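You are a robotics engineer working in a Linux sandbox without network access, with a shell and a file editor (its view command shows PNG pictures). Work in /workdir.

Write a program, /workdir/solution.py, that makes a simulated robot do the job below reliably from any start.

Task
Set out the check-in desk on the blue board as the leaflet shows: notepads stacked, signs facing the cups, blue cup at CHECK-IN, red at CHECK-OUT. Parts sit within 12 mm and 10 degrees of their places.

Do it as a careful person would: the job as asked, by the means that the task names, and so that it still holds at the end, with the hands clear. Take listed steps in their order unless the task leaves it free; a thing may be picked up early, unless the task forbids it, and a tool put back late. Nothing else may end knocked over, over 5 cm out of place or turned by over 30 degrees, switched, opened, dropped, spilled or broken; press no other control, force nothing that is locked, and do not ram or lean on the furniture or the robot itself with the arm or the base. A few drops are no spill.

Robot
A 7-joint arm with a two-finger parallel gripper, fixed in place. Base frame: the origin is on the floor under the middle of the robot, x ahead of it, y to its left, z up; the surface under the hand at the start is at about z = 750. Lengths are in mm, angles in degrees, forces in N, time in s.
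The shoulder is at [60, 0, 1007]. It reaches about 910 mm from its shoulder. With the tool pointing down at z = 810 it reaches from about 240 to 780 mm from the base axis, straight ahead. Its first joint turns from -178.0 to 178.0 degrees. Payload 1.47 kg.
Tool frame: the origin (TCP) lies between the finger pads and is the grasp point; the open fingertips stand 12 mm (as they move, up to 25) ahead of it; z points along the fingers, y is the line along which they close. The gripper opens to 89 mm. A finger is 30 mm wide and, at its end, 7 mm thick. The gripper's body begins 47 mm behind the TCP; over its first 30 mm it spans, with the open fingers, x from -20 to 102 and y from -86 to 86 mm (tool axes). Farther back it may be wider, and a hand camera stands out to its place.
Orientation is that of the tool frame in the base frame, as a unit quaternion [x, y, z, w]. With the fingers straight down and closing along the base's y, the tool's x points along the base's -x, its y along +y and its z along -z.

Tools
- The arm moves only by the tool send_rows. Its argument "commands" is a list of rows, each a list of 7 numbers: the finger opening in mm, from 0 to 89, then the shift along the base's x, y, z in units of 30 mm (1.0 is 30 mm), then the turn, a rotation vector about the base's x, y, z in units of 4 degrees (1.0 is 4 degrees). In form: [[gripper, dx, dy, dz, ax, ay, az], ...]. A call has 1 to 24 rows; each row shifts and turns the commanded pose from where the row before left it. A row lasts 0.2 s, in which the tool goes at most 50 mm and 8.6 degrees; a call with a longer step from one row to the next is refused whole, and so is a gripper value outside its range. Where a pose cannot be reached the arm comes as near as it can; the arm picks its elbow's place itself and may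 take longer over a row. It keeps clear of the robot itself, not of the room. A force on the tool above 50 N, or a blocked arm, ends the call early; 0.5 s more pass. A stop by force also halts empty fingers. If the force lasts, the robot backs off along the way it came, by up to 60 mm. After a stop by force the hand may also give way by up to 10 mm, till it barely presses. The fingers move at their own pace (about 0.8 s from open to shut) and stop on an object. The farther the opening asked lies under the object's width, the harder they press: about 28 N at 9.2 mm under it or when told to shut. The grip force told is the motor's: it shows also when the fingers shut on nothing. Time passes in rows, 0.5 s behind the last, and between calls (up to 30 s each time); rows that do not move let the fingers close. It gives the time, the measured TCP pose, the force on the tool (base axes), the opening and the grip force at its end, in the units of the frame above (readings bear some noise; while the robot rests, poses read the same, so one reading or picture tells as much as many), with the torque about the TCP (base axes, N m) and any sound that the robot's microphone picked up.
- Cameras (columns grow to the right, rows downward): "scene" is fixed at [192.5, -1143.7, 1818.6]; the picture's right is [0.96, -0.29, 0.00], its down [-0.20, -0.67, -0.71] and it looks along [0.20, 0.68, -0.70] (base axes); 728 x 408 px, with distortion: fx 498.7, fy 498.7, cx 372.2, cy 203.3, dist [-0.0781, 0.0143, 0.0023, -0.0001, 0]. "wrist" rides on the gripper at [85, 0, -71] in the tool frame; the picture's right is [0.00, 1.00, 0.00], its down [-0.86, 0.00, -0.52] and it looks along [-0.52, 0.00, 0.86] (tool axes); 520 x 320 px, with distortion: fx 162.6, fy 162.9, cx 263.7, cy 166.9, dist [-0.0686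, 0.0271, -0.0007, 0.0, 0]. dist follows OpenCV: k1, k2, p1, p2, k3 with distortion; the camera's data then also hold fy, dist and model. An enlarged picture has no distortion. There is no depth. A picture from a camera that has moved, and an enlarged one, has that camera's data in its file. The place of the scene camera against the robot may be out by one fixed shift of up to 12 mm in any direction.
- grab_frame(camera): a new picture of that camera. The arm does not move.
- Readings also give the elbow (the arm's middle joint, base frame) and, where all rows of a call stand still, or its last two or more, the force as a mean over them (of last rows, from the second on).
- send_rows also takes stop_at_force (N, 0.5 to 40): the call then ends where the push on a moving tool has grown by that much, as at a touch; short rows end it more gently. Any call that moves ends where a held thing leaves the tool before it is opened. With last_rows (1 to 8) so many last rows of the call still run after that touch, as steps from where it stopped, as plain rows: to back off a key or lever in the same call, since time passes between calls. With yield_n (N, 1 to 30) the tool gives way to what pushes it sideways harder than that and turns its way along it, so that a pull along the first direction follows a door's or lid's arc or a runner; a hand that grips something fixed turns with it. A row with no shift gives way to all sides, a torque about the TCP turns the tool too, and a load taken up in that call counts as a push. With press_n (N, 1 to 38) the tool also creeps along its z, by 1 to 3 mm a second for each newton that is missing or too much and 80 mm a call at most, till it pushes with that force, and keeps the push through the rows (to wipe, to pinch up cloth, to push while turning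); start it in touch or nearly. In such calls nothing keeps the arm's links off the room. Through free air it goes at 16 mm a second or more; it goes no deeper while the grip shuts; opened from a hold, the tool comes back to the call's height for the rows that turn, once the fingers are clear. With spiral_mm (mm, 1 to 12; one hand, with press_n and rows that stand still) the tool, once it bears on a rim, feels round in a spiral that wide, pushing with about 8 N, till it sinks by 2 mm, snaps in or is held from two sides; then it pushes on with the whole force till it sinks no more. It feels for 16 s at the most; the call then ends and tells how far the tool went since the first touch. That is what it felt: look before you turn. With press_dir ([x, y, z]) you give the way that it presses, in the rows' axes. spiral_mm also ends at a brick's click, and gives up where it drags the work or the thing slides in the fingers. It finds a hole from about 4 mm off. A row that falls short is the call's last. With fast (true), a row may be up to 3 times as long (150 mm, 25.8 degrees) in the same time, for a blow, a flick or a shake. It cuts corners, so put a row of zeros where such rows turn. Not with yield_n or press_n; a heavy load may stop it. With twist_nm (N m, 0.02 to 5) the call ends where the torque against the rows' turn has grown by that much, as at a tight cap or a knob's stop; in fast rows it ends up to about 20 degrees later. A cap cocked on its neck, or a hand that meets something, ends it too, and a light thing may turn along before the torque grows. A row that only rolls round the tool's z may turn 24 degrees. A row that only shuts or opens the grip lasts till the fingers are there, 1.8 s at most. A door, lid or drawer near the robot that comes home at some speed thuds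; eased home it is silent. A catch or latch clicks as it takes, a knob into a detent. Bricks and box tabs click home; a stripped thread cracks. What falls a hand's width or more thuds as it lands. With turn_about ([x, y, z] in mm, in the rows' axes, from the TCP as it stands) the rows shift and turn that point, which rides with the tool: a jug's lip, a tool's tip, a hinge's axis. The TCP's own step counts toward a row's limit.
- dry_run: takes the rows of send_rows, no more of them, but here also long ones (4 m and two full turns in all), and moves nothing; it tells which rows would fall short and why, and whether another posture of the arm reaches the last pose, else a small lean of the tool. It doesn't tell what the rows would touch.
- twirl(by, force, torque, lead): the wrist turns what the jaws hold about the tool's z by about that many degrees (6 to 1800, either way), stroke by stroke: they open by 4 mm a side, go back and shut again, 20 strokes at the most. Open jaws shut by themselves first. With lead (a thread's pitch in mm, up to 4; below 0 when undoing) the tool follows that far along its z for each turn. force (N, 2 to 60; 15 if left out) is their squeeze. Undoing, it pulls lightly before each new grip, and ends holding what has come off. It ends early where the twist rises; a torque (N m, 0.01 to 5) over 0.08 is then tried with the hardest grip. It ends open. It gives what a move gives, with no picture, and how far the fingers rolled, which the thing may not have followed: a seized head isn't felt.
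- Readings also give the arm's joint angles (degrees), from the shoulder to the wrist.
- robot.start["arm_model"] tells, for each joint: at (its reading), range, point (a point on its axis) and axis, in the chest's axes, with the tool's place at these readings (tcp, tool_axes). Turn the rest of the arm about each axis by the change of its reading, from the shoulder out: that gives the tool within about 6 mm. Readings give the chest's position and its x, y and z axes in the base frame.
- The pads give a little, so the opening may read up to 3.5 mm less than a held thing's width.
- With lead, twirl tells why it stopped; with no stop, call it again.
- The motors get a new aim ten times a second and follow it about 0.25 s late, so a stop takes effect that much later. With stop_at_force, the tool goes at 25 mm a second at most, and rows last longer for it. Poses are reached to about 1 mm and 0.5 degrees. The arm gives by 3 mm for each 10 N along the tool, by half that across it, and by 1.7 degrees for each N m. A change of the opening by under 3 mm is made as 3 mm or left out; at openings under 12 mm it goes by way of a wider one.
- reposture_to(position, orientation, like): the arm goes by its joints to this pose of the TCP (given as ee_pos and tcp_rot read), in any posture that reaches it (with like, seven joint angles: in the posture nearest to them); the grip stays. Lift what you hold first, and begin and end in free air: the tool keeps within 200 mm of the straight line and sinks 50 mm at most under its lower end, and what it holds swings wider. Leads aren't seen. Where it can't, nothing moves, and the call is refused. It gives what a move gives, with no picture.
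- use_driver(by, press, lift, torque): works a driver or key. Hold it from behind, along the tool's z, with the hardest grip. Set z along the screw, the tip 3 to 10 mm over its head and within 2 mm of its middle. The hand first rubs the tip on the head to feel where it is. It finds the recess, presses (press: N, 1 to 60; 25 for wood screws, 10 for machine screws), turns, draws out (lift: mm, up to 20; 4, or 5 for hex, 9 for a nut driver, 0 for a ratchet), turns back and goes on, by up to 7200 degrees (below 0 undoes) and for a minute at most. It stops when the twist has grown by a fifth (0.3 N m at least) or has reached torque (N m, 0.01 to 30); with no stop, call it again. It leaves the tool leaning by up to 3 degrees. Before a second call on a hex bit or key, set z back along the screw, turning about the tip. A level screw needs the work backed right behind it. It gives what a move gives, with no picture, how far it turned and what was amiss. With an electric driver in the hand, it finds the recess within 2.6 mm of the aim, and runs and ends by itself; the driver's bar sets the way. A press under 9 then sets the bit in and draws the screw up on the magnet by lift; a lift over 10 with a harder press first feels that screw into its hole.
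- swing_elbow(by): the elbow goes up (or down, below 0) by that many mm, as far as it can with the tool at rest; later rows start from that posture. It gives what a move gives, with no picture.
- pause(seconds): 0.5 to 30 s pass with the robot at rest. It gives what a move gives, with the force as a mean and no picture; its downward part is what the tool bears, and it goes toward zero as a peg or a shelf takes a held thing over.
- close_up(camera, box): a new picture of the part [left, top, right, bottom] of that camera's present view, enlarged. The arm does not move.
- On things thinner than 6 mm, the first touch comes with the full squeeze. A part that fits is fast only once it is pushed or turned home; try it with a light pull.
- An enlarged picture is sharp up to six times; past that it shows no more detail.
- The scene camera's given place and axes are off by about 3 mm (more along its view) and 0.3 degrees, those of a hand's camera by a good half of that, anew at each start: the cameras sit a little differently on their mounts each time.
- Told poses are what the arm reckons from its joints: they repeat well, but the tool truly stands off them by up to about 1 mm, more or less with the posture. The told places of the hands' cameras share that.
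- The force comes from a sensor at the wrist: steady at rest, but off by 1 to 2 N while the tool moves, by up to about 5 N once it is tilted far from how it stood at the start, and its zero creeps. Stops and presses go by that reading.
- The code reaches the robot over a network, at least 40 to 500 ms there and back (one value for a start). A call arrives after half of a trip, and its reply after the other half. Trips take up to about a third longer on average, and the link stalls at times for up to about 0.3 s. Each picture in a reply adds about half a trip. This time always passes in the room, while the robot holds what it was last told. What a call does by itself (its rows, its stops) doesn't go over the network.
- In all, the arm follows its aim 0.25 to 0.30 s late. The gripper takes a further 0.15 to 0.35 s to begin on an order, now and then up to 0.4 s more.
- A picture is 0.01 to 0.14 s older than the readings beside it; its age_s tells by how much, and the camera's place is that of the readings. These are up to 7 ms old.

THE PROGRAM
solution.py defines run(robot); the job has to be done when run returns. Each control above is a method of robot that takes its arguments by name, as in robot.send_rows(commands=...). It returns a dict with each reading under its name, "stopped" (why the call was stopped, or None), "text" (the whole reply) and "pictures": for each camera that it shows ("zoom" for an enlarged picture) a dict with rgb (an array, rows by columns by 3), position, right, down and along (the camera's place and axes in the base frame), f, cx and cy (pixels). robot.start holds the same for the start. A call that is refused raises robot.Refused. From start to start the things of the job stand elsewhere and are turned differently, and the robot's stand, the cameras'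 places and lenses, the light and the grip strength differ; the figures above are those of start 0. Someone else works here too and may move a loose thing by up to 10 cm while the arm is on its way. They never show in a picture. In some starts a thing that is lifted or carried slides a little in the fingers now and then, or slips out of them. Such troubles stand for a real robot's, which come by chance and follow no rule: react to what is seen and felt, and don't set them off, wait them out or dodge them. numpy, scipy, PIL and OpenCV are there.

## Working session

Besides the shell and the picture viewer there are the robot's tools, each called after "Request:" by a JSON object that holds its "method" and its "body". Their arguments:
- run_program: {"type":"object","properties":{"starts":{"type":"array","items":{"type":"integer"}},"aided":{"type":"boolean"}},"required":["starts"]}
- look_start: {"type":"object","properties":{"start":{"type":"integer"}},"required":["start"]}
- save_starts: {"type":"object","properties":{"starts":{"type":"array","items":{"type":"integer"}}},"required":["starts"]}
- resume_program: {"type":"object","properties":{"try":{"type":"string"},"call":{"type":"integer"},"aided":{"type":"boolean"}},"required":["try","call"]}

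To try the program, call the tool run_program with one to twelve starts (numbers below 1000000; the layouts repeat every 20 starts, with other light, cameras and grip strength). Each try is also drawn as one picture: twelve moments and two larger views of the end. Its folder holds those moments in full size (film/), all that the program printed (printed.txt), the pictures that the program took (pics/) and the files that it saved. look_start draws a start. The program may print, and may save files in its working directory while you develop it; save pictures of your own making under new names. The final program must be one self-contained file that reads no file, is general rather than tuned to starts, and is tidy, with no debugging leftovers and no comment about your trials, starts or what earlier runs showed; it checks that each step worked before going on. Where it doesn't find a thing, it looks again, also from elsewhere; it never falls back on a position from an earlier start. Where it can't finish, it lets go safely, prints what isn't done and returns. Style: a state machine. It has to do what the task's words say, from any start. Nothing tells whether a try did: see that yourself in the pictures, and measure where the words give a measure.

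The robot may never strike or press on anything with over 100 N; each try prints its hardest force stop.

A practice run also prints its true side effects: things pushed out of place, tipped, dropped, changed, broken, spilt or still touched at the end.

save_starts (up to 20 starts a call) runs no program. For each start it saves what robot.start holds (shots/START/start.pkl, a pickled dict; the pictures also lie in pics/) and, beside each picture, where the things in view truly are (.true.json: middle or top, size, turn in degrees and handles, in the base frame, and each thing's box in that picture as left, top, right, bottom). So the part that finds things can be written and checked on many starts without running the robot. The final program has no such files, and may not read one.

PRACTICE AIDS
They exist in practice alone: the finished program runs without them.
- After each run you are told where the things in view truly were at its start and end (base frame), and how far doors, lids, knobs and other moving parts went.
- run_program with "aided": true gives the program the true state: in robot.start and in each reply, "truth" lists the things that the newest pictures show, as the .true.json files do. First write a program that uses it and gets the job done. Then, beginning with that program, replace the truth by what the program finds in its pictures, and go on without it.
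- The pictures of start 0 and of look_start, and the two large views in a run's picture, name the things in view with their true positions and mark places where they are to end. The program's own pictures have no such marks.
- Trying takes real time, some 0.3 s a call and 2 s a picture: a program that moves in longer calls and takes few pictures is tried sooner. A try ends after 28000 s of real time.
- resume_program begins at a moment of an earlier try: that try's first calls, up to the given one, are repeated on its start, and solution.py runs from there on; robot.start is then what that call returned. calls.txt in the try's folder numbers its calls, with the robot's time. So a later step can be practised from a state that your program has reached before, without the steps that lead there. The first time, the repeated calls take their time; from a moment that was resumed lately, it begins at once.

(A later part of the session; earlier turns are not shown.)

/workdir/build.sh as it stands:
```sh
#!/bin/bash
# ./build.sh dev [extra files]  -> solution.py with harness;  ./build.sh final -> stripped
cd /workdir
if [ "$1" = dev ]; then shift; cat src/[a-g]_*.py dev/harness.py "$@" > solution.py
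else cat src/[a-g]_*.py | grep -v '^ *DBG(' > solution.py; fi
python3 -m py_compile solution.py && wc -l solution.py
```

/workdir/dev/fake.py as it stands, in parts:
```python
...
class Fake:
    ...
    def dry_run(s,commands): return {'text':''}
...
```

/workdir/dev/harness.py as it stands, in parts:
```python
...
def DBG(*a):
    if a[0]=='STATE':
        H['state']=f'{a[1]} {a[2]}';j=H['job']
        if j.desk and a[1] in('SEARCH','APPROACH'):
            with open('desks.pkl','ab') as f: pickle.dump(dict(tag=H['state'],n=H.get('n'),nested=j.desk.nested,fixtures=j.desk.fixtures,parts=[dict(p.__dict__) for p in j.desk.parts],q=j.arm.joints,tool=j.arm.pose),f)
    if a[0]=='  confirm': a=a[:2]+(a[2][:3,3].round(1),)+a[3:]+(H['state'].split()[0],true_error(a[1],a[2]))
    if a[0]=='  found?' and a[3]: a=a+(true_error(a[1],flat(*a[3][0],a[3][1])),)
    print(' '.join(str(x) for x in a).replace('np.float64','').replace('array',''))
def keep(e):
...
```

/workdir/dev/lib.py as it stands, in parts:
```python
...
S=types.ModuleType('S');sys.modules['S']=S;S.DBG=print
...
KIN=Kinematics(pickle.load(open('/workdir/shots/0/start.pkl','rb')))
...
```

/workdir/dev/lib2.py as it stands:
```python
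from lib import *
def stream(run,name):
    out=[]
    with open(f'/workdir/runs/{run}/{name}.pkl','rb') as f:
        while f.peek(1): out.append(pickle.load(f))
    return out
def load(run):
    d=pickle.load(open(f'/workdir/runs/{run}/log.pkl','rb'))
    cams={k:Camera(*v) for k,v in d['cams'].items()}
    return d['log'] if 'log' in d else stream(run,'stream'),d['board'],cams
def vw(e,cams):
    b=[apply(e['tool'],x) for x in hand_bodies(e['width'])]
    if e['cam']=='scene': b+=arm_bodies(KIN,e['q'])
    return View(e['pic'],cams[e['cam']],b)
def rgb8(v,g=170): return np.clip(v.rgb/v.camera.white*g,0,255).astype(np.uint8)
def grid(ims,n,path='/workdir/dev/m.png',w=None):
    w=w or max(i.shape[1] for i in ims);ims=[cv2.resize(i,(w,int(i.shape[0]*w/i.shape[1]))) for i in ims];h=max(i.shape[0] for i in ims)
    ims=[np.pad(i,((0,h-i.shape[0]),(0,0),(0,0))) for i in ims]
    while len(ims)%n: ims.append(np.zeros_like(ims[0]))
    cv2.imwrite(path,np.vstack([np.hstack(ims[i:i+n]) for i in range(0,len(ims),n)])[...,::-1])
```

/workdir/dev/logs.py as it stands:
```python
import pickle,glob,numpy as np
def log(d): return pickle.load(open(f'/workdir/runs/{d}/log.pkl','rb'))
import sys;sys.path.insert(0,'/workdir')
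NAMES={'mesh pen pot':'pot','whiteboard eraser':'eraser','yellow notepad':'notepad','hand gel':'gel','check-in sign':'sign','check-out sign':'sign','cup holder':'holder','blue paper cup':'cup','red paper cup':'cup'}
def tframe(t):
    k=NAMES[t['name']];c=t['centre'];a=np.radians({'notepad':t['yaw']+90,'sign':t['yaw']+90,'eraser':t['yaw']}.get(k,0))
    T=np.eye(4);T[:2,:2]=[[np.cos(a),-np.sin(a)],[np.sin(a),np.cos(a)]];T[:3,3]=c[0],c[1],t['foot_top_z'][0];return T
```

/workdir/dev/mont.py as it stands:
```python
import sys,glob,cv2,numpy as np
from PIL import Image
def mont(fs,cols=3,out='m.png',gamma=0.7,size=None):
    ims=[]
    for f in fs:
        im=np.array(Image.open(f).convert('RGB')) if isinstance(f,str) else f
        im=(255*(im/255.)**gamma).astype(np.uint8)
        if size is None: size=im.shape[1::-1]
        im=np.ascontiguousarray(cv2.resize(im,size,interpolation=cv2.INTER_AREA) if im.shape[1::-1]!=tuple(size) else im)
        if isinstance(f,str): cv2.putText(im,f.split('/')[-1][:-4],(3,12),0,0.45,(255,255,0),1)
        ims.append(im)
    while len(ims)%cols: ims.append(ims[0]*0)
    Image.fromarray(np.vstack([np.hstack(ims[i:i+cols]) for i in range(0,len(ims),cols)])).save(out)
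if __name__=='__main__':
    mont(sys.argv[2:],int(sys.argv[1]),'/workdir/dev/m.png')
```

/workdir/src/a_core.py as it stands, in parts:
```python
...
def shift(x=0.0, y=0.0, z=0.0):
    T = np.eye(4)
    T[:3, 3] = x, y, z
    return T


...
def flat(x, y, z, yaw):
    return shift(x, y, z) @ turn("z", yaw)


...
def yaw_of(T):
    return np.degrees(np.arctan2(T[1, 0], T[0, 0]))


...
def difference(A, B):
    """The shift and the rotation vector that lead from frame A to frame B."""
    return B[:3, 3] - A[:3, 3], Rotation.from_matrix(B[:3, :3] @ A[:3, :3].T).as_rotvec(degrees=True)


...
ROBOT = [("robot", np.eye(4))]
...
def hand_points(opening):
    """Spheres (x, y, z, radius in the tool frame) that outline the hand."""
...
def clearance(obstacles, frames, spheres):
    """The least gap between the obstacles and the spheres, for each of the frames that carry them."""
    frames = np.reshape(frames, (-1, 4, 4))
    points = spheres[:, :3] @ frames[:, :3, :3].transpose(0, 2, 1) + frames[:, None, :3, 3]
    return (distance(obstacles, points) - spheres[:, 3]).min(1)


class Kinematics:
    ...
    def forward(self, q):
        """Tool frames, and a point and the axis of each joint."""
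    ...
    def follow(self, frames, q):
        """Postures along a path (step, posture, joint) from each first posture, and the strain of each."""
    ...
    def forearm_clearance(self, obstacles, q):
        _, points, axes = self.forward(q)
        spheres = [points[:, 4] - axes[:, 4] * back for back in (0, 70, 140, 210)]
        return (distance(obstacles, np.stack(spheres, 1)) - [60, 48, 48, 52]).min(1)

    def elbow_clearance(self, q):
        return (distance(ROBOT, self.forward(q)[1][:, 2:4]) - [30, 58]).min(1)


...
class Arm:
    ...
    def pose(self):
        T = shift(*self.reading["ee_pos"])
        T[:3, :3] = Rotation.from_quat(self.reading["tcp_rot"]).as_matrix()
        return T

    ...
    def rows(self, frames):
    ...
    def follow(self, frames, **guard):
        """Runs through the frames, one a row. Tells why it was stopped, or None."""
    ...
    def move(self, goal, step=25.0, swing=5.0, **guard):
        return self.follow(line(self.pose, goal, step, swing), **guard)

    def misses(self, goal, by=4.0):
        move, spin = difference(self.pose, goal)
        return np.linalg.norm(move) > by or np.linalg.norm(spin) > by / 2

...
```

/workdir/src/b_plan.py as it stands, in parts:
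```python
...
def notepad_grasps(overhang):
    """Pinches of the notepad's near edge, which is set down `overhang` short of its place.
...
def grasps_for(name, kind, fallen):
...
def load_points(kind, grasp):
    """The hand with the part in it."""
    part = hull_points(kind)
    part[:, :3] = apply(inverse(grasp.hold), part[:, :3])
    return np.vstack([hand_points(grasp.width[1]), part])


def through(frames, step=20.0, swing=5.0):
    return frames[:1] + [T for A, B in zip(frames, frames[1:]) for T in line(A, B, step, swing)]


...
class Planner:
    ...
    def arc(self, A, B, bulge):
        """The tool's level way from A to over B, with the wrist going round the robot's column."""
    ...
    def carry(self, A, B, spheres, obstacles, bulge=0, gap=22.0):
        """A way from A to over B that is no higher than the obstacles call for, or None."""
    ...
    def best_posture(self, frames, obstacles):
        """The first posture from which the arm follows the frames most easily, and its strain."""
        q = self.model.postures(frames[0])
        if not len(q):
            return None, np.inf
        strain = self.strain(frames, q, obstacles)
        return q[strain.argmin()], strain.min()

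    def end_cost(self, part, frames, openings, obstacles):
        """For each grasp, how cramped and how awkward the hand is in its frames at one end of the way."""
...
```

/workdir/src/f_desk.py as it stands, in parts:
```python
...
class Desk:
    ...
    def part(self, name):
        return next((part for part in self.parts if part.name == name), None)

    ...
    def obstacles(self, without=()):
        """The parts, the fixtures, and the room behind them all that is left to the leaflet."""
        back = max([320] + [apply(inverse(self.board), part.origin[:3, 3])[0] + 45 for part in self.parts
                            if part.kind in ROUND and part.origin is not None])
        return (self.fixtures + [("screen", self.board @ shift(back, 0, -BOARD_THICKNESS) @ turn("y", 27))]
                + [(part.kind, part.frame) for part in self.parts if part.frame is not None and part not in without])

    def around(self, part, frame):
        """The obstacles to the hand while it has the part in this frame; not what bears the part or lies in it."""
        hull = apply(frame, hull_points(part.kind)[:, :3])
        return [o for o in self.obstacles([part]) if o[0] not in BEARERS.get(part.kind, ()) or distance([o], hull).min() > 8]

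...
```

```bash
cd /workdir && for d in runs/01[2345]_*; do awk -v d=${d#runs/} '/^STATE APPROACH .* notepad/{f=1;n=$3} f&&/  plan/{p=$0;f=0;g=1} g&&/grip 0 ->/{print d,n,substr(p,8,110),"w",$4; g=0}' $d/printed.txt; done | cut -c1-170
```

```text
012_start40 lower  5 [(10.4, 5.6, 28, [0.88, -0.47, -0.0], [-92.0, 2.0, 3.0], 0, [99.0, 29.0, -1.0, 120.0, -42.0, 90.0, 56.0])] w 6.1
012_start40 upper  1 [(4.0, 0.0, 28, [1.0, -0.0, -0.0], [-88.0, 0.0, 3.0], 0, [-97.0, 34.0, 1.0, 110.0, 72.0, 72.0, -53.0])] w 6.1
013_start50 lower  2 [(5.1, 0.0, 28, [1.0, -0.0, -0.0], [-88.0, 0.0, 3.0], [-93.0, 36.0, 1.0, 108.0, 74.0, 70.0, -51.0])] w 6.0
013_start50 upper  5 [(10.3, 6.9, 28, [0.88, -0.47, -0.0], [-92.0, 2.0, 3.0], [99.0, 28.0, -0.0, 123.0, -47.0, 88.0, 55.0])] w 6.0
013_start51 lower  1 [(7.1, 3.0, 28, [0.97, -0.26, -0.0], [-91.0, 1.0, 3.0], [97.0, 27.0, -0.0, 124.0, -60.0, 79.0, 55.0])] w 5.9
013_start51 upper  2 [(8.6, 4.3, 28, [0.97, 0.26, -0.0], [-91.0, -1.0, 3.0], [-101.0, 30.0, 0.0, 118.0, 60.0, 80.0, -52.0])] w 5.9
013_start52 lower  1 [(2.3, 0.0, 28, [1.0, -0.0, -0.0], [-88.0, 0.0, 3.0], [-96.0, 50.0, 1.0, 83.0, 66.0, 78.0, -42.0])] w 5.9
013_start52 upper  12 [(17.7, 8.9, 28, [0.79, -0.62, -0.0], [-93.0, 4.0, 3.0], [96.0, 18.0, 0.0, 140.0, -43.0, 86.0, 58.0])] w 5.9
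013_start53 lower  1 [(8.7, 5.6, 28, [0.88, -0.47, -0.0], [-92.0, 2.0, 3.0], [102.0, 17.0, 0.0, 141.0, -53.0, 81.0, 59.0])] w 5.9
013_start53 upper  1 [(3.7, 0.0, 28, [1.0, -0.0, -0.0], [-88.0, 0.0, 3.0], [-97.0, 38.0, 1.0, 104.0, 68.0, 75.0, -51.0])] w 5.9
013_start54 lower  1 [(6.8, 3.0, 28, [0.97, -0.26, -0.0], [-91.0, 1.0, 3.0], [101.0, 27.0, -0.0, 124.0, -58.0, 80.0, 56.0])] w 6.1
013_start54 upper  2 [(8.5, 4.3, 28, [0.97, 0.26, -0.0], [-91.0, -1.0, 3.0], [-96.0, 28.0, 0.0, 121.0, 61.0, 79.0, -53.0])] w 6.1
013_start55 lower  3 [(8.1, 5.6, 28, [0.88, -0.47, -0.0], [-92.0, 2.0, 3.0], [98.0, 28.0, -0.0, 122.0, -52.0, 85.0, 52.0])] w 5.9
013_start55 upper  2 [(5.4, 3.0, 28, [0.97, 0.26, -0.0], [-91.0, -1.0, 3.0], [-98.0, 38.0, 0.0, 104.0, 55.0, 86.0, -49.0])] w 5.9
013_start56 lower  2 [(5.7, 0.0, 28, [1.0, -0.0, -0.0], [-88.0, 0.0, 3.0], [-98.0, 31.0, 1.0, 116.0, 72.0, 71.0, -55.0])] w 6.0
013_start56 upper  5 [(10.5, 6.9, 28, [0.88, -0.47, -0.0], [-92.0, 2.0, 3.0], [99.0, 28.0, -1.0, 122.0, -43.0, 89.0, 56.0])] w 6.0
013_start57 lower  2 [(5.2, 0.0, 28, [1.0, -0.0, -0.0], [-88.0, 0.0, 3.0], [-97.0, 49.0, 0.0, 85.0, 59.0, 86.0, -47.0])] w 6.0
013_start57 upper  5 [(10.5, 6.9, 28, [0.88, -0.47, -0.0], [-92.0, 2.0, 3.0], [98.0, 30.0, -1.0, 119.0, -43.0, 90.0, 55.0])] w 6.0
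013_start58 lower  1 [(6.7, 3.0, 28, [0.97, -0.26, -0.0], [-91.0, 1.0, 3.0], [97.0, 34.0, -1.0, 111.0, -55.0, 84.0, 52.0])] w 6.1
013_start58 upper  2 [(8.5, 4.3, 28, [0.97, 0.26, -0.0], [-91.0, -1.0, 3.0], [-97.0, 48.0, 0.0, 86.0, 46.0, 97.0, -48.0])] w 6.1
013_start59 lower  1 [(6.8, 3.0, 28, [0.97, -0.26, -0.0], [-91.0, 1.0, 3.0], [99.0, 29.0, -1.0, 120.0, -56.0, 82.0, 55.0])] w 6.1
013_start59 upper  2 [(8.4, 4.3, 28, [0.97, 0.26, -0.0], [-91.0, -1.0, 3.0], [-94.0, 37.0, 0.0, 106.0, 56.0, 85.0, -49.0])] w 6.1
013_start60 lower  2 [(5.1, 0.0, 28, [1.0, -0.0, -0.0], [-88.0, 0.0, 3.0], [-97.0, 35.0, 1.0, 110.0, 72.0, 72.0, -53.0])] w 6.1
013_start60 upper  5 [(10.6, 6.9, 28, [0.88, -0.47, -0.0], [-92.0, 2.0, 3.0], [99.0, 29.0, -1.0, 120.0, -42.0, 90.0, 56.0])] w 6.1
013_start61 lower  3 [(5.4, 3.0, 28, [0.97, 0.26, -0.0], [-91.0, -1.0, 3.0], [-97.0, 23.0, 0.0, 129.0, 73.0, 71.0, -53.0])] w 0.7
014_start62 lower  3 [(5.5, 3.0, 28, [0.97, 0.26, -0.0], [-91.0, -1.0, 3.0], [-98.0, 41.0, 0.0, 98.0, 53.0, 89.0, -48.0])] w 6.0
014_start62 upper  5 [(9.8, 5.6, 28, [0.88, -0.47, -0.0], [-92.0, 2.0, 3.0], [99.0, 34.0, -1.0, 113.0, -48.0, 90.0, 51.0])] w 6.0
014_start63 lower  3 [(5.4, 3.0, 28, [0.97, 0.26, -0.0], [-91.0, -1.0, 3.0], [-100.0, 31.0, 0.0, 115.0, 61.0, 80.0, -51.0])] w 6.0
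014_start63 upper  5 [(10.2, 5.6, 28, [0.88, -0.47, -0.0], [-92.0, 2.0, 3.0], [99.0, 29.0, -1.0, 122.0, -50.0, 86.0, 53.0])] w 6.0
014_start63 upper  0 [] w 0.8
014_start64 lower  2 [(5.3, 0.0, 28, [1.0, -0.0, -0.0], [-88.0, 0.0, 3.0], [-97.0, 39.0, 0.0, 102.0, 65.0, 77.0, -51.0])] w 5.9
014_start64 upper  2 [(10.3, 6.9, 28, [0.88, -0.47, -0.0], [-92.0, 2.0, 3.0], [102.0, 19.0, 0.0, 137.0, -52.0, 82.0, 58.0])] w 5.9
014_start65 lower  2 [(5.3, 0.0, 28, [1.0, -0.0, -0.0], [-88.0, 0.0, 3.0], [-96.0, 28.0, 1.0, 121.0, 77.0, 68.0, -56.0])] w 6.0
014_start65 upper  5 [(10.4, 6.9, 28, [0.88, -0.47, -0.0], [-92.0, 2.0, 3.0], [97.0, 31.0, -1.0, 117.0, -46.0, 90.0, 53.0])] w 6.0
014_start66 lower  2 [(5.2, 0.0, 28, [1.0, -0.0, -0.0], [-88.0, 0.0, 3.0], [-98.0, 43.0, 0.0, 95.0, 60.0, 83.0, -50.0])] w 6.0
014_start66 upper  2 [(10.6, 6.9, 28, [0.88, -0.47, -0.0], [-92.0, 2.0, 3.0], [99.0, 23.0, -0.0, 131.0, -45.0, 86.0, 58.0])] w 6.0
014_start67 lower  2 [(5.3, 0.0, 28, [1.0, -0.0, -0.0], [-88.0, 0.0, 3.0], [-93.0, 19.0, 1.0, 135.0, 97.0, 58.0, -62.0])] w 6.1
014_start67 upper  2 [(10.4, 6.9, 28, [0.88, -0.47, -0.0], [-92.0, 2.0, 3.0], [97.0, 23.0, -0.0, 131.0, -47.0, 85.0, 57.0])] w 6.1
014_start68 lower  2 [(5.2, 0.0, 28, [1.0, -0.0, -0.0], [-88.0, 0.0, 3.0], [-96.0, 42.0, 0.0, 97.0, 63.0, 79.0, -49.0])] w 5.9
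014_start68 upper  9 [(14.1, 6.9, 28, [0.88, -0.47, -0.0], [-92.0, 2.0, 3.0], [97.0, 32.0, -0.0, 115.0, -44.0, 91.0, -127.0])] w 5.9
014_start69 lower  2 [(5.1, 0.0, 28, [1.0, -0.0, -0.0], [-88.0, 0.0, 3.0], [-99.0, 45.0, 0.0, 93.0, 61.0, 82.0, -49.0])] w 6.1
014_start69 upper  2 [(10.7, 6.9, 28, [0.88, -0.47, -0.0], [-92.0, 2.0, 3.0], [100.0, 20.0, 0.0, 135.0, -52.0, 82.0, 57.0])] w 6.1
015_start70 lower 42 42 (5.3, 0.0, 28, [1.0, -0.0, -0.0], [-88.0, 0.0, 3.0], [-94.0, 35.0, 1.0, 109.0, 74.0, 70.0, -51.0], [541. w 6.1
015_start70 upper 42 42 (10.6, 6.9, 28, [0.88, -0.47, -0.0], [-92.0, 2.0, 3.0], [99.0, 28.0, -1.0, 122.0, -46.0, 88.0, 55.0], [5 w 6.1
015_start71 lower 42 42 (6.7, 3.0, 28, [0.97, 0.26, -0.0], [-91.0, -1.0, 3.0], [-101.0, 30.0, 0.0, 118.0, 60.0, 80.0, -53.0], [5 w 6.0
015_start71 lower 42 42 (6.7, 3.0, 28, [0.97, 0.26, -0.0], [-91.0, -1.0, 3.0], [-100.0, 30.0, 0.0, 118.0, 61.0, 79.0, -52.0], [5 w 6.0
015_start71 lower 42 42 (6.7, 3.0, 28, [0.97, 0.26, -0.0], [-91.0, -1.0, 3.0], [-99.0, 29.0, 0.0, 119.0, 62.0, 79.0, -52.0], [54 w 6.0
015_start71 lower 42 42 (10.3, 3.0, 28, [0.97, 0.26, -0.0], [-91.0, -1.0, 3.0], [-98.0, 29.0, -1.0, 119.0, 62.0, 79.0, 127.0], [ w 6.0
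015_start71 lower 42 42 (6.7, 3.0, 28, [0.97, 0.26, -0.0], [-91.0, -1.0, 3.0], [-98.0, 29.0, 0.0, 120.0, 63.0, 78.0, -52.0], [54 w 6.0
015_start71 lower 42 42 (6.7, 3.0, 28, [0.97, 0.26, -0.0], [-91.0, -1.0, 3.0], [-97.0, 29.0, 0.0, 120.0, 64.0, 77.0, -52.0], [54 w 6.0
015_start71 lower 42 42 (10.3, 3.0, 28, [0.97, 0.26, -0.0], [-91.0, -1.0, 3.0], [-96.0, 28.0, -1.0, 121.0, 65.0, 77.0, 127.0], [ w 6.0
015_start72 lower 30 30 (13.2, 5.7, 28, [0.97, -0.26, -0.0], [-91.0, 1.0, 3.0], [109.0, 39.0, 1.0, 141.0, 123.0, -66.0, 84.0], [ w 0.0
015_start72 lower 30 30 (12.6, 5.7, 28, [0.97, -0.26, -0.0], [-91.0, 1.0, 3.0], [104.0, 39.0, 0.0, 143.0, 117.0, -65.0, -95.0],  w 0.0
015_start72 lower 42 42 (6.8, 1.3, 28, [1.0, -0.0, -0.0], [-88.0, 0.0, 3.0], [83.0, 8.0, 1.0, 156.0, 100.0, -45.0, 66.0], [542.0 w 6.8
015_start72 upper 30 30 (2.3, 0.0, 28, [1.0, -0.0, -0.0], [-88.0, 0.0, 3.0], [-96.0, 51.0, 1.0, 83.0, 66.0, 78.0, -42.0], [542.0 w 6.1
015_start73 lower 42 42 (5.4, 0.0, 28, [1.0, -0.0, -0.0], [-88.0, 0.0, 3.0], [-97.0, 38.0, 1.0, 104.0, 69.0, 75.0, -51.0], [542. w 6.1
015_start73 upper 36 36 (10.4, 6.9, 28, [0.88, -0.47, -0.0], [-92.0, 2.0, 3.0], [101.0, 17.0, 0.0, 141.0, -54.0, 81.0, 58.0], [5 w 6.1
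015_start74 lower 42 42 (6.9, 3.0, 28, [0.97, -0.26, -0.0], [-91.0, 1.0, 3.0], [101.0, 27.0, -0.0, 124.0, -58.0, 80.0, 56.0], [5 w 6.0
015_start74 upper 42 40 (8.5, 4.3, 28, [0.97, 0.26, -0.0], [-91.0, -1.0, 3.0], [-96.0, 28.0, 0.0, 121.0, 61.0, 79.0, -53.0], [54 w 6.0
015_start75 lower 42 42 (5.5, 3.0, 28, [0.97, 0.26, -0.0], [-91.0, -1.0, 3.0], [-98.0, 38.0, 0.0, 104.0, 55.0, 86.0, -49.0], [54 w 5.9
015_start75 upper 42 42 (10.0, 5.6, 28, [0.88, -0.47, -0.0], [-92.0, 2.0, 3.0], [98.0, 28.0, -0.0, 122.0, -52.0, 85.0, 53.0], [5 w 5.9
015_start76 lower 42 42 (5.1, 0.0, 28, [1.0, -0.0, -0.0], [-88.0, 0.0, 3.0], [-98.0, 31.0, 0.0, 115.0, 72.0, 71.0, -55.0], [541. w 6.0
015_start76 upper 36 36 (10.6, 6.9, 28, [0.88, -0.47, -0.0], [-92.0, 2.0, 3.0], [99.0, 28.0, -1.0, 123.0, -43.0, 89.0, 56.0], [5 w 6.0
015_start77 lower 36 36 (5.1, 0.0, 28, [1.0, -0.0, -0.0], [-88.0, 0.0, 3.0], [-97.0, 49.0, 0.0, 85.0, 59.0, 85.0, -47.0], [542.0 w 6.0
015_start77 upper 42 42 (10.5, 6.9, 28, [0.88, -0.47, -0.0], [-92.0, 2.0, 3.0], [98.0, 30.0, -1.0, 119.0, -43.0, 90.0, 55.0], [5 w 6.0
```

```bash
cd /workdir/dev && cat > t22.py <<'E'
from lib import *
for q in ([-42,-12,20,174,138,67,-72],[58,-6,-41,174,-146,72,78],[62,13,-37,170,-140,74,94]):
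    q=np.array([q],float);T,P,A=KIN.forward(q);print(q,T[0,:3,3].round(),P[0].round().tolist(),KIN.elbow_clearance(q),KIN.forearm_clearance(ROBOT,q),clearance(ROBOT,T,hand_points(6)))
print(KIN.low,KIN.high)
E
python3 t22.py; cd ..; grep -h -A8 'STATE CARRY .*notepad' runs/01[2345]_*/printed.txt | grep '  at \[4[0-9][0-9]' | grep ' w [4-6]' | awk '{print}' | sed 's/err.*w / w/' | sort -k4,4n | cut -c1-100 | awk 'NR%3==0'
```

```text
[[-42. -12.  20. 174. 138.  67. -72.]] [439. -23. 876.] [[60.0, -0.0, 1007.0], [60.0, -0.0, 1007.0], [15.0, 41.0, 1294.0], [63.0, 22.0, 1304.0], [217.0, -65.0, 1001.0], [217.0, -65.0, 1001.0], [299.0, -63.0, 908.0]] [122.40337156] [35.41913681] [47.10403385]
[[  58.   -6.  -41.  174. -146.   72.   78.]] [443.   5. 859.] [[60.0, -0.0, 1007.0], [60.0, -0.0, 1007.0], [44.0, -26.0, 1299.0], [94.0, -11.0, 1303.0], [220.0, 51.0, 981.0], [220.0, 51.0, 981.0], [301.0, 42.0, 888.0]] [177.6280242] [41.38030042] [37.55685991]
[[  62.   13.  -37.  170. -140.   74.   94.]] [442.  -0. 821.] [[60.0, -0.0, 1007.0], [60.0, -0.0, 1007.0], [91.0, 58.0, 1293.0], [138.0, 79.0, 1283.0], [226.0, 70.0, 943.0], [226.0, 70.0, 943.0], [301.0, 40.0, 850.0]] [162.86500849] [53.93007951] [37.41710984]
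[-175. -116. -175.   -3. -175.  -95. -175.] [175. 118. 175. 181. 175. 178. 175.]
  at [441.9 -99.  818.5]  w6.0 q [-69  14  33 168 144  74 -96]
  at [442.5 -99.9 818.5]  w5.9 q [-69  13  33 168 145  73 -95]
  at [439.5   0.6 819. ]  w6.0 q [  62   13  -37  170 -140   74   94]
  at [440.1   0.5 819. ]  w6.1 q [  62   13  -37  170 -140   74   94]
  at [437.3 -98.9 819.3]  w5.9 q [  54   18  -44  169 -142   73   95]
  at [423.  -49.7 824.6]  w5.9 q [-66  10  27 170 125  74 -88]
  at [422.8 -49.2 824.9]  w5.9 q [  59   12  -36  170 -128   74   89]
  at [431.   -0.8 848.5]  w6.1 q [-38 -12  25 174 145  60 -70]
  at [428.  -98.8 849. ]  w6.1 q [  47  -12  -52  174 -150   65   65]
  at [428.8 -98.3 849. ]  w6.0 q [  50  -13  -56  174 -151   66   64]
  at [429.4 -98.8 849. ]  w6.0 q [  48  -13  -54  173 -151   65   64]
  at [429.7 -97.  849. ]  w6.0 q [  54  -16  -62  174 -152   66   61]
  at [423.  -49.7 849.6]  w5.9 q [-65  -1  30 172 128  73 -80]
  at [442.  -98.7 851.5]  w6.1 q [-63  -1  33 172 148  70 -84]
  at [440.2 -51.5 852. ]  w6.0 q [-64   0  32 170 131  72 -79]
  at [441.9 -99.8 854.5]  w6.0 q [-61  -3  32 172 148  70 -83]
  at [439.8   0.4 855. ]  w6.1 q [  57   -5  -41  174 -146   72   78]
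  at [437.3 -98.9 855.3]  w5.9 q [  51   -2  -50  173 -149   73   79]
  at [439.5   0.6 856. ]  w6.0 q [  58   -6  -41  174 -146   72   78]
  at [440.1   0.5 856. ]  w6.1 q [  57   -5  -39  174 -145   73   79]
  at [421.3 -47.4 860.9]  w6.0 q [  57   -6  -40  175 -133   76   74]
  at [422.8 -49.2 863.9]  w5.9 q [  56   -8  -40  175 -133   76   73]
  at [429.9  -1.1 873.5]  w5.9 q [-32 -21  22 175 144  54 -63]
  at [431.3  -0.7 873.5]  w6.1 q [-18 -19   5 174 144  50 -68]
  at [428.8 -97.8 874. ]  w6.1 q [  39  -24  -49  175 -150   61   53]
  at [428.9 -98.7 874. ]  w6.0 q [  40  -25  -51  175 -150   61   52]
  at [429.8 -98.9 874. ]  w6.0 q [  39  -23  -49  175 -150   61   53]
  at [441.  -20.2 880.1]  w6.0 q [-38 -13  18 174 141  67 108]
  at [440.2 -10.  880.6]  w6.0 q [-36 -14  18 175 144  66 108]
  at [441.5 -18.  881.7]  w6.0 q [-38 -13  18 174 140  66 -72]
  at [429.6 -97.8 885. ]  w6.0 q [  39  -31  -52  175 -150   60   46]
  at [440.4 -99.7 907.5]  w5.9 q [-54 -24  31 174 148  60 -66]
  at [428.1 -97.7 934. ]  w5.9 q [  28  -45  -43  176 -141   52 -150]
```

```bash
cd /workdir/dev && cat >> lib2.py <<'E'
def desks(run):
    B=pickle.load(open(f'/workdir/runs/{run}/log.pkl','rb'))['board'];out=[]
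    for s in stream(run,'desks'):
        d=Desk(B);d.nested=s['nested'];d.fixtures=s['fixtures']
        for p,x in zip(d.parts,s['parts']): p.__dict__.update(x)
        out.append((s['tag'],d,s))
    return out
E
cat > t23.py <<'E'
from lib2 import *
P=Planner(KIN);S.DBG=lambda *a:None
for r in sys.argv[1:]:
  seen=set()
  for tag,d,s in desks('015_start'+r):
    if not(tag.startswith('APPROACH') and 'notepad' in tag) or tag in seen: continue
    seen.add(tag);part=d.part(tag[9:]);src=part.frame;obs=d.obstacles([part]);print(r,tag,src[:3,3].round(),round(yaw_of(src)),'board y',d.board[1,3].round())
    gs=grasps_for(part.name,part.kind,False);keys=list(itertools.product((12,20,28),(0,-15,15,-28,28,-38,38),(90,-90)))
    first=P.end_cost(src,[g.way_in[:2] for g in gs],[g.opening for g in gs],d.around(part,src));goal=part.place
    last=P.end_cost(goal,[[g.way_out[0],g.landing] for g in gs],[g.release for g in gs],d.around(part,goal));rows=[]
    for k,g,a,b in zip(keys,gs,first,last):
        if a+b>100 or k[0]==28: continue
        way=P.carry(src@g.way_in[-1],goal@g.landing,load_points(part.kind,g),obs)
        if way is None: continue
        fr=through([src@T for T in g.way_in])+way[:-1]+through([way[-1]]+[goal@T for T in [g.landing]+g.way_out])
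        q,st=P.best_posture(fr,obs)
        if q is None or st>60: continue
        tr,_=KIN.follow(fr,q[None]);tr=tr[:,0]
        rows.append((round(a+b+g.cost+st,1),k,round(a,1),round(b,1),round(st,1),'q4',round(tr[:,3].max()),'fore',round(KIN.forearm_clearance(ROBOT,tr).min()),'hand',round(clearance(ROBOT,np.array(fr),hand_points(28)).min()),'elb',round(KIN.elbow_clearance(tr).min())))
    for x in sorted(rows)[:7]: print('   ',str(x).replace('np.float64','').replace("'",''))
E
export OMP_NUM_THREADS=1; (python3 t23.py 71 72 74 > /tmp/a.txt 2>&1 &  python3 t23.py 73 75 > /tmp/b.txt 2>&1; wait); cat /tmp/a.txt /tmp/b.txt
```

```text
71 APPROACH lower notepad [ 319. -447.  791.] -6 board y -1.0
    ((6.8), (12, 15, 90), (0.0), (0.4), (3.4), q4, 174, fore, 42, hand, 35, elb, 151)
    ((7.0), (20, 15, 90), (0.0), (0.4), (2.2), q4, 171, fore, 43, hand, 37, elb, 112)
    ((7.9), (12, 28, 90), (0.1), (0.1), (2.0), q4, 168, fore, 68, hand, 82, elb, 151)
    ((9.1), (20, 28, 90), (0.1), (0.1), (1.9), q4, 168, fore, 63, hand, 82, elb, 129)
    ((9.6), (12, 38, 90), (0.2), (0.0), (1.8), q4, 163, fore, 90, hand, 99, elb, 151)
    ((10.4), (12, 15, -90), (2.0), (1.6), (3.8), q4, 174, fore, 42, hand, 35, elb, 151)
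    ((10.6), (20, 15, -90), (2.0), (1.6), (2.8), q4, 171, fore, 42, hand, 37, elb, 112)
72 APPROACH lower notepad [341. 229. 790.] 3 board y -200.0
    ((16.5), (20, -38, -90), (0.2), (0.6), (6.8), q4, 165, fore, 80, hand, 32, elb, 68)
    ((17.2), (12, -38, -90), (0.2), (0.6), (8.8), q4, 167, fore, 70, hand, 32, elb, 68)
    ((19.6), (20, -38, 90), (1.8), (1.4), (7.5), q4, 165, fore, 80, hand, 32, elb, 67)
    ((20.1), (12, -38, 90), (1.8), (1.4), (9.3), q4, 167, fore, 70, hand, 32, elb, 67)
    ((20.2), (20, -15, 90), (2.0), (0.6), (13.3), q4, 167, fore, 31, hand, 27, elb, 9)
    ((20.3), (20, -15, -90), (0.0), (1.4), (14.5), q4, 167, fore, 31, hand, 27, elb, 5)
72 APPROACH upper notepad [ 342. -604.  790.] 2 board y -200.0
    ((2.3), (12, 0, 90), (0.0), (0.2), (2.1), q4, 161, fore, 96, hand, 107, elb, 151)
    ((3.5), (20, 0, 90), (0.0), (0.2), (2.0), q4, 161, fore, 94, hand, 115, elb, 151)
    ((6.5), (12, 0, -90), (2.0), (1.8), (2.7), q4, 161, fore, 96, hand, 107, elb, 151)
    ((7.8), (20, 0, -90), (2.0), (1.8), (2.7), q4, 161, fore, 94, hand, 115, elb, 151)
    ((9.6), (12, 15, 90), (4.8), (0.0), (1.8), q4, 154, fore, 122, hand, 146, elb, 151)
    ((10.8), (20, 15, 90), (4.8), (0.0), (1.6), q4, 154, fore, 122, hand, 157, elb, 151)
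    ((15.9), (12, -15, 90), (0.0), (0.5), (12.4), q4, 168, fore, 69, hand, 61, elb, 151)
74 APPROACH lower notepad [322. 401. 790.] 3 board y 0.0
    ((6.9), (12, -15, -90), (0.0), (0.4), (3.4), q4, 174, fore, 40, hand, 34, elb, 44)
    ((7.0), (20, -15, -90), (0.0), (0.4), (2.2), q4, 171, fore, 42, hand, 36, elb, 44)
    ((7.9), (12, -28, -90), (0.1), (0.1), (2.0), q4, 168, fore, 64, hand, 81, elb, 46)
    ((9.1), (20, -28, -90), (0.1), (0.1), (1.9), q4, 168, fore, 62, hand, 81, elb, 46)
    ((9.7), (12, -38, -90), (0.2), (0.0), (1.8), q4, 163, fore, 90, hand, 93, elb, 56)
    ((10.4), (12, -15, 90), (2.0), (1.6), (3.8), q4, 174, fore, 39, hand, 34, elb, 45)
    ((10.7), (20, -15, 90), (2.0), (1.6), (2.8), q4, 171, fore, 42, hand, 36, elb, 45)
74 APPROACH upper notepad [ 356. -417.  789.] -2 board y 0.0
    ((7.8), (12, 28, 90), (0.1), (0.1), (2.0), q4, 171, fore, 51, hand, 69, elb, 151)
    ((8.5), (20, 15, 90), (0.0), (0.4), (3.8), q4, 175, fore, 26, hand, 22, elb, 105)
    ((9.0), (20, 28, 90), (0.1), (0.1), (1.8), q4, 171, fore, 49, hand, 69, elb, 121)
    ((9.4), (12, 15, 90), (0.0), (0.3), (6.0), q4, 177, fore, 27, hand, 20, elb, 131)
    ((9.6), (12, 38, 90), (0.2), (0.0), (1.8), q4, 166, fore, 77, hand, 96, elb, 151)
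    ((10.8), (20, 38, 90), (0.2), (0.1), (1.6), q4, 166, fore, 77, hand, 111, elb, 151)
    ((11.9), (12, 28, -90), (1.9), (1.9), (2.5), q4, 171, fore, 51, hand, 69, elb, 151)
73 APPROACH lower notepad [ 340. -533.  789.] 1 board y -99.0
    ((5.2), (12, 15, 90), (0.0), (0.1), (2.1), q4, 165, fore, 81, hand, 91, elb, 151)
    ((5.4), (12, 0, 90), (0.0), (0.4), (5.0), q4, 172, fore, 53, hand, 46, elb, 151)
    ((6.4), (20, 15, 90), (0.0), (0.1), (1.9), q4, 165, fore, 77, hand, 100, elb, 135)
    ((6.7), (20, 0, 90), (0.0), (0.5), (4.9), q4, 168, fore, 57, hand, 48, elb, 114)
    ((9.0), (12, 0, -90), (2.0), (1.6), (5.4), q4, 172, fore, 53, hand, 46, elb, 151)
    ((9.4), (12, 15, -90), (2.0), (1.9), (2.6), q4, 165, fore, 81, hand, 91, elb, 151)
    ((10.2), (12, 28, 90), (2.8), (0.0), (1.8), q4, 158, fore, 108, hand, 119, elb, 151)
73 APPROACH upper notepad [326. 310. 790.] 11 board y -99.0
    ((10.0), (12, -38, -90), (0.1), (0.2), (2.1), q4, 173, fore, 40, hand, 54, elb, 50)
    ((10.4), (20, -28, -90), (0.1), (0.5), (3.0), q4, 174, fore, 32, hand, 24, elb, 58)
    ((11.2), (20, -38, -90), (0.1), (0.2), (1.9), q4, 172, fore, 42, hand, 54, elb, 50)
    ((13.8), (12, -38, 90), (1.9), (1.8), (2.5), q4, 173, fore, 40, hand, 54, elb, 50)
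    ((14.0), (20, -28, 90), (1.9), (1.5), (3.6), q4, 174, fore, 32, hand, 24, elb, 57)
    ((14.2), (12, -28, -90), (0.1), (0.4), (8.1), q4, 176, fore, 22, hand, 24, elb, 51)
    ((15.2), (20, -38, 90), (1.9), (1.8), (2.7), q4, 172, fore, 41, hand, 54, elb, 50)
75 APPROACH lower notepad [ 334. -456.  790.] 3 board y -51.0
    ((5.5), (12, 15, 90), (0.1), (0.2), (2.2), q4, 170, fore, 60, hand, 64, elb, 151)
    ((6.7), (20, 15, 90), (0.1), (0.2), (2.0), q4, 169, fore, 55, hand, 65, elb, 115)
    ((7.7), (12, 28, 90), (0.1), (0.0), (1.9), q4, 164, fore, 86, hand, 96, elb, 151)
    ((8.9), (20, 28, 90), (0.1), (0.1), (1.7), q4, 164, fore, 85, hand, 117, elb, 150)
    ((9.4), (12, 15, -90), (1.9), (1.8), (2.6), q4, 170, fore, 60, hand, 64, elb, 151)
    ((9.5), (12, 38, 90), (0.2), (0.0), (1.7), q4, 157, fore, 112, hand, 119, elb, 151)
    ((10.7), (20, 15, -90), (1.9), (1.8), (2.6), q4, 169, fore, 55, hand, 65, elb, 115)
75 APPROACH upper notepad [340. 378. 790.] 6 board y -51.0
    ((9.8), (12, -38, -90), (0.2), (0.1), (2.0), q4, 170, fore, 57, hand, 78, elb, 56)
    ((10.0), (12, -28, -90), (0.1), (0.2), (4.1), q4, 175, fore, 29, hand, 40, elb, 52)
    ((10.0), (20, -28, -90), (0.1), (0.3), (2.7), q4, 174, fore, 32, hand, 40, elb, 52)
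    ((11.0), (20, -38, -90), (0.2), (0.1), (1.8), q4, 170, fore, 53, hand, 78, elb, 56)
    ((13.8), (12, -38, 90), (1.8), (1.9), (2.5), q4, 170, fore, 56, hand, 78, elb, 58)
    ((13.9), (12, -28, 90), (1.9), (1.8), (4.6), q4, 175, fore, 29, hand, 40, elb, 52)
    ((14.0), (20, -28, 90), (1.9), (1.7), (3.4), q4, 174, fore, 32, hand, 40, elb, 52)
```

```bash
cd /workdir && sed -n 82,100p runs/015_start71/calls.txt; cat > dev/x1.py <<'E'

def run(robot):
    import sys
    st=dict(pickle.load(open('/workdir/shots/0/start.pkl','rb')));st.update({k:v for k,v in robot.start.items() if k!='arm_model'})
    class R: 
        start=st
        def __getattr__(s,k): return getattr(robot,k)
    arm=Arm(R());arm.opening=0;P=Planner(arm.model);print(arm.pose[:3,3],arm.joints,arm.width)
    g=notepad_grasps(16)[4];print(g.hold[:3,2],g.cost)
    goal=flat(542,-1,780,0)
    for dz in (36,20,70):
      way=list(P.arc(arm.pose,goal@g.landing,0))
      for T in way: T[2,3]=(goal@g.landing)[2,3]+dz
      fr=way[::3]+[way[-1],goal@g.landing]+[goal@T for T in g.way_out]
      rows=[];last=arm.pose
      for T in fr:
        m,s=difference(last,T);rows.append([0,*(m/30).tolist(),*(s/4).tolist()]);last=T
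      t=_time.time();o=robot.dry_run(commands=rows);print(len(rows),_time.time()-t,{k:v for k,v in o.items() if k!='pictures'})
E
./build.sh dev dev/x1.py
```

```text
82 127.0 s send_rows
83 127.1 s close_up
84 127.2 s close_up
85 128.5 s send_rows
86 131.6 s send_rows
87 131.6 s close_up
88 131.9 s close_up
89 133.2 s send_rows
90 135.4 s send_rows
91 137.0 s send_rows
92 138.5 s send_rows
93 145.1 s send_rows
94 147.1 s send_rows
95 148.2 s pause
96 150.0 s send_rows
97 155.5 s send_rows
98 157.6 s send_rows
99 159.4 s send_rows
100 161.2 s send_rows
1896 solution.py
```

Request:
{"method": "resume_program", "body": {"try": "015_start71", "call": 92, "aided": true}}

```text
start 71: the program ran to its end; ended at 139 s after 3 calls; force stops 0; side effects: notepad is still touched; notepad cover is still touched; picture: runs/016_start71/film.png
truly, at the start (base frame, mm): mesh pen pot middle [511.0, -355.0, 800.0], turned -95.0 degrees; whiteboard eraser middle [530.0, 370.0, 769.0], turned 0.0 degrees; yellow notepad middle [350.0, 400.0, 792.0], turned -88.0 degrees; yellow notepad middle [320.0, -447.0, 792.0], turned -96.0 degrees; hand gel middle [704.0, -185.0, 802.0], turned -98.0 degrees; check-in sign middle [725.0, -341.0, 770.0], turned 178.0 degrees; check-out sign middle [721.0, 354.0, 770.0], turned -3.0 degrees; cup holder middle [701.0, 56.0, 765.0], turned -99.0 degrees; blue paper cup middle [716.0, 210.0, 790.0], turned -107.0 degrees; cup holder middle [721.0, -60.0, 765.0], turned -101.0 degrees; red paper cup middle [716.0, 210.0, 798.0], turned -107.0 degrees; left notepad cover middle [350.0, 399.0, 795.0], turned to -0.0 degrees (shut 0.0, open 182.0); desk board middle [445.0, 0.0, 773.0], turned -90.0 degrees; check-out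 sign face middle [720.0, 336.0, 793.0], turned to -0.9 degrees (shut -55.0, open 60.0)
truly, at the end (base frame, mm): mesh pen pot middle [562.0, 198.0, 806.0], turned -38.0 degrees; whiteboard eraser middle [561.0, -201.0, 775.0], turned 0.0 degrees; yellow notepad middle [350.0, 400.0, 792.0], turned -88.0 degrees; yellow notepad middle [326.0, -447.0, 818.0], turned -96.0 degrees; hand gel middle [704.0, -185.0, 802.0], turned -98.0 degrees; check-out sign middle [721.0, 354.0, 770.0], turned -3.0 degrees; cup holder middle [701.0, 56.0, 765.0], turned -99.0 degrees; blue paper cup middle [716.0, 210.0, 790.0], turned -107.0 degrees; cup holder middle [721.0, -60.0, 765.0], turned -101.0 degrees; red paper cup middle [716.0, 210.0, 798.0], turned -107.0 degrees; right notepad cover middle [326.0, -448.0, 821.0], turned to -0.0 degrees (shut 0.0, open 182.0); notepad rest middle [320.0, -447.0, 770.0], turned -96.0 degrees
truly, parts that move: left notepad cover turns from 0 (shut) to 182 (open) degrees: -0 at the start, -0 to -0 on the way, -0 at the end; check-out sign face turns from -55 (shut) to 60 (open) degrees: -0.9 at the start, -0.9 to -0.9 on the way, -0.9 at the end; right notepad cover turns from 0 (shut) to 182 (open) degrees: -0 at the start, -0 to -0 on the way, -0 at the end; check-in sign face turns from -55 (shut) to 60 (open) degrees: -0.9 at the start, -0.9 to -0.9 on the way, -0.9 at the end
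 68.0, 80.0], 'yaw': -107.0, 'tilt': 0, 'foot_top_z': [758.0, 838.0]}, {'name': 'right notepad cover', 'centre': [326.0, -448.0, 821.0], 'handles': [[316.0, -552.0, 822.0]], 'moves': 'turns', 'axis': [-0.97, 0.1, 0.21], 'pivot': [337.0, -343.0, 821.0], 'now': -0.0, 'shut_open': [0.0, 182.0]}, {'name': 'notepad rest', 'centre': [320.0, -447.0, 770.0], 'size': [136.0, 120.0, 40.0], 'yaw': -96.0, 'tilt': 0, 'foot_top_z': [750.0, 790.0]}]}
15 0.48485779762268066 {'stopped': None, 'text': 'every row is in reach', 'every row is in reach': '', 'truth': [{'name': 'mesh pen pot', 'centre': [562.0, 198.0, 806.0], 'size': [91.0, 91.0, 100.0], 'yaw': -38.0, 'tilt': 0, 'foot_top_z': [756.0, 856.0]}, {'name': 'whiteboard eraser', 'centre': [561.0, -201.0, 775.0], 'size': [139.0, 52.0, 38.0], 'yaw': 0.0, 'tilt': 0, 'foot_top_z': [756.0, 794.0]}, {'name': 'yellow notepad', 'centre': [350.0, 400.0, 792.0], 'size': [210.0, 177.0, 5.0], 'yaw': -88.0, 'tilt': 0, 'foot_top_z': [790.0, 795.0]}, {'name': 'yellow notepad', 'centre': [326.0, -447.0, 818.0], 'size': [210.0, 177.0, 5.0], 'yaw': -96.0, 'tilt': 12, 'foot_top_z': [797.0, 839.0]}, {'name': 'hand gel', 'centre': [704.0, -185.0, 802.0], 'size': [42.0, 42.0, 104.0], 'yaw': -98.0, 'tilt': 0, 'foot_top_z': [750.0, 854.0]}, {'name': 'check-in sign', 'centre': [725.0, -341.0, 770.0], 'size': [206.0, 67.0, 1.0], 'yaw': 178.0, 'tilt': 0, 'foot_top_z': [770.0, 771.0]}, {'name': 'check-out sign', 'centre': [721.0, 354.0, 770.0], 'size': [206.0, 67.0, 1.0], 'yaw': -3.0, 'tilt': 0, 'foot_top_z': [770.0, 771.0]}, {'name': 'cup holder', 'centre': [701.0, 56.0, 765.0], 'size': [60.0, 60.0, 31.0], 'yaw': -99.0, 'tilt': 0, 'foot_top_z': [750.0, 781.0]}, {'name': 'blue paper cup', 'centre': [716.0, 210.0, 790.0], 'size': [68.0, 68.0, 80.0], 'yaw': -107.0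, 'tilt': 0, 'foot_top_z': [750.0, 830.0]}, {'name': 'cup holder', 'centre': [721.0, -60.0, 765.0], 'size': [60.0, 60.0, 31.0], 'yaw': -101.0, 'tilt': 0, 'foot_top_z': [750.0, 781.0]}, {'name': 'red paper cup', 'centre': [716.0, 210.0, 798.0], 'size': [68.0, 68.0, 80.0], 'yaw': -107.0, 'tilt': 0, 'foot_top_z': [758.0, 838.0]}, {'name': 'right notepad cover', 'centre': [326.0, -448.0, 821.0], 'handles': [[316.0, -552.0, 821.0]], 'moves': 'turns', 'axis': [-0.97, 0.1, 0.21], 'pivot': [337.0, -343.0, 821.0], 'now': -0.0, 'shut_open': [0.0, 182.0]}, {'name': 'notepad rest', 'centre': [320.0, -447.0, 770.0], 'size': [136.0, 120.0, 40.0], 'yaw': -96.0, 'tilt': 0, 'foot_top_z': [750.0, 790.0]}]}
```

```bash
cd /workdir && cut -c1-300 runs/016_start71/printed.txt; python3 - <<'E'
import pickle
s=pickle.load(open('shots/0/start.pkl','rb'));print(s['arm_model'])
E
```

```text
[ 233.2 -441.4  838.9] [-100.3   35.4    3.3  115.4   68.4   86.3  -58.3] 6.0
[ 0.96592583  0.25881905 -0.        ] 3.0
15 0.4580867290496826 {'stopped': None, 'text': 'every row is in reach', 'every row is in reach': '', 'truth': [{'name': 'mesh pen pot', 'centre': [562.0, 198.0, 806.0], 'size': [91.0, 91.0, 100.0], 'yaw': -38.0, 'tilt': 0, 'foot_top_z': [756.0, 856.0]}, {'name': 'whiteboard eraser', 'centre': [561.
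15 0.7301814556121826 {'stopped': None, 'text': 'every row is in reach', 'every row is in reach': '', 'truth': [{'name': 'mesh pen pot', 'centre': [562.0, 198.0, 806.0], 'size': [91.0, 91.0, 100.0], 'yaw': -38.0, 'tilt': 0, 'foot_top_z': [756.0, 856.0]}, {'name': 'whiteboard eraser', 'centre': [561.
15 0.48485779762268066 {'stopped': None, 'text': 'every row is in reach', 'every row is in reach': '', 'truth': [{'name': 'mesh pen pot', 'centre': [562.0, 198.0, 806.0], 'size': [91.0, 91.0, 100.0], 'yaw': -38.0, 'tilt': 0, 'foot_top_z': [756.0, 856.0]}, {'name': 'whiteboard eraser', 'centre': [561
{'at': [51.28, -24.1, 0.27, 132.5, 0.12, 71.68, -128.52], 'range': [[-175.0, 175.0], [-116.0, 118.0], [-175.0, 175.0], [-3.0, 181.0], [-175.0, 175.0], [-95.0, 178.0], [-175.0, 175.0]], 'point': [[60.0, 0.0, 0.0], [60.0, 0.0, 0.0], [-14.8, -93.3, 267.5], [15.0, -55.8, 288.9], [232.4, 217.8, 254.3], [232.4, 217.8, 254.3], [279.6, 277.1, 157.2]], 'axis': [[0.0, 0.0, 1.0], [-0.7803, 0.6255, 0.0], [-0.2553, -0.3185, 0.9129], [-0.783, 0.6221, -0.0019], [0.5907, 0.7425, -0.3158], [-0.7826, 0.6226, 0.0], [-0.001, -0.0012, -1.0]], 'slides': [False, False, False, False, False, False, False], 'tcp': [279.5, 277.0, 7.4], 'tool_axes': [[-1.0, -0.0004, 0.001], [-0.0004, 1.0, -0.0012], [-0.001, -0.0012, -1.0]]}
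```

```bash
cd /workdir && cat > dev/x1.py <<'E'

def run(robot):
    st=dict(pickle.load(open('/workdir/shots/0/start.pkl','rb')));st.update({k:v for k,v in robot.start.items() if k!='arm_model'})
    class R: 
        start=st
        def __getattr__(s,k): return getattr(robot,k)
    arm=Arm(R());arm.opening=0;P=Planner(arm.model);print(arm.pose[:3,3],arm.joints,arm.width,arm.reading['elbow'])
    g=notepad_grasps(16)[4];goal=flat(542,-1,780,0)
    for i in range(5):
        print(arm.move(shift(0,0,36)@goal@g.landing,6,1.5),arm.pose[:3,3],arm.joints)
        if not arm.misses(shift(0,0,36)@goal@g.landing): break
    print(arm.move(goal@g.landing,5,stop_at_force=3),arm.pose[:3,3],arm.joints)
    print(' '*2600)
E
./build.sh dev dev/x1.py
```

```text
1891 solution.py
```

Request:
{"method": "resume_program", "body": {"try": "015_start71", "call": 94}}

```text
start 71: the program ran to its end; ended at 154 s after 6 calls; force stops 0; side effects: notepad is still touched; notepad cover is still touched; picture: runs/017_start71/film.png
truly, at the start (base frame, mm): mesh pen pot middle [511.0, -355.0, 800.0], turned -95.0 degrees; whiteboard eraser middle [530.0, 370.0, 769.0], turned 0.0 degrees; yellow notepad middle [350.0, 400.0, 792.0], turned -88.0 degrees; yellow notepad middle [320.0, -447.0, 792.0], turned -96.0 degrees; hand gel middle [704.0, -185.0, 802.0], turned -98.0 degrees; check-in sign middle [725.0, -341.0, 770.0], turned 178.0 degrees; check-out sign middle [721.0, 354.0, 770.0], turned -3.0 degrees; cup holder middle [701.0, 56.0, 765.0], turned -99.0 degrees; blue paper cup middle [716.0, 210.0, 790.0], turned -107.0 degrees; cup holder middle [721.0, -60.0, 765.0], turned -101.0 degrees; red paper cup middle [716.0, 210.0, 798.0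], turned -107.0 degrees; left notepad cover middle [350.0, 399.0, 795.0], turned to -0.0 degrees (shut 0.0, open 182.0); desk board middle [445.0, 0.0, 773.0], turned -90.0 degrees; check-out sign face middle [720.0, 336.0, 793.0], turned to -0.9 degrees (shut -55.0, open 60.0)
truly, at the end (base frame, mm): mesh pen pot middle [562.0, 198.0, 806.0], turned -38.0 degrees; whiteboard eraser middle [561.0, -201.0, 775.0], turned 0.0 degrees; yellow notepad middle [350.0, 400.0, 792.0], turned -88.0 degrees; yellow notepad middle [533.0, 3.0, 801.0], turned -90.0 degrees; hand gel middle [704.0, -185.0, 802.0], turned -98.0 degrees; check-out sign middle [721.0, 354.0, 770.0], turned -3.0 degrees; cup holder middle [701.0, 56.0, 765.0], turned -99.0 degrees; blue paper cup middle [716.0, 210.0, 790.0], turned -107.0 degrees; cup holder middle [721.0, -60.0, 765.0], turned -101.0 degrees; red paper cup middle [716.0, 210.0, 798.0], turned -107.0 degrees; desk board middle [445.0, 0.0, 773.0], turned -90.0 degrees; right notepad cover middle [534.0, 2.0, 804.0], turned to -0.0 degrees (shut 0.0, open 182.0); left notepad cover middle [350.0, 399.0, 795.0], turned to -0.0 degrees (shut 0.0, open 182.0); check-in sign face middle [726.0, -323.0, 793.0], turned to -0.9 degrees (shut -55.0, open 60.0); desk leaflet middle [887.0, -16.0, 883.0], turned -94.0 degrees; check-out sign face middle [720.0, 336.0, 793.0], turned to -0.9 degrees (shut -55.0, open 60.0)
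truly, parts that move: left notepad cover turns from 0 (shut) to 182 (open) degrees: -0 at the start, -0 to -0 on the way, -0 at the end; check-out sign face turns from -55 (shut) to 60 (open) degrees: -0.9 at the start, -0.9 to -0.9 on the way, -0.9 at the end; right notepad cover turns from 0 (shut) to 182 (open) degrees: -0 at the start, -0 to -0 on the way, -0 at the end; check-in sign face turns from -55 (shut) to 60 (open) degrees: -0.9 at the start, -0.9 to -0.9 on the way, -0.9 at the end
```

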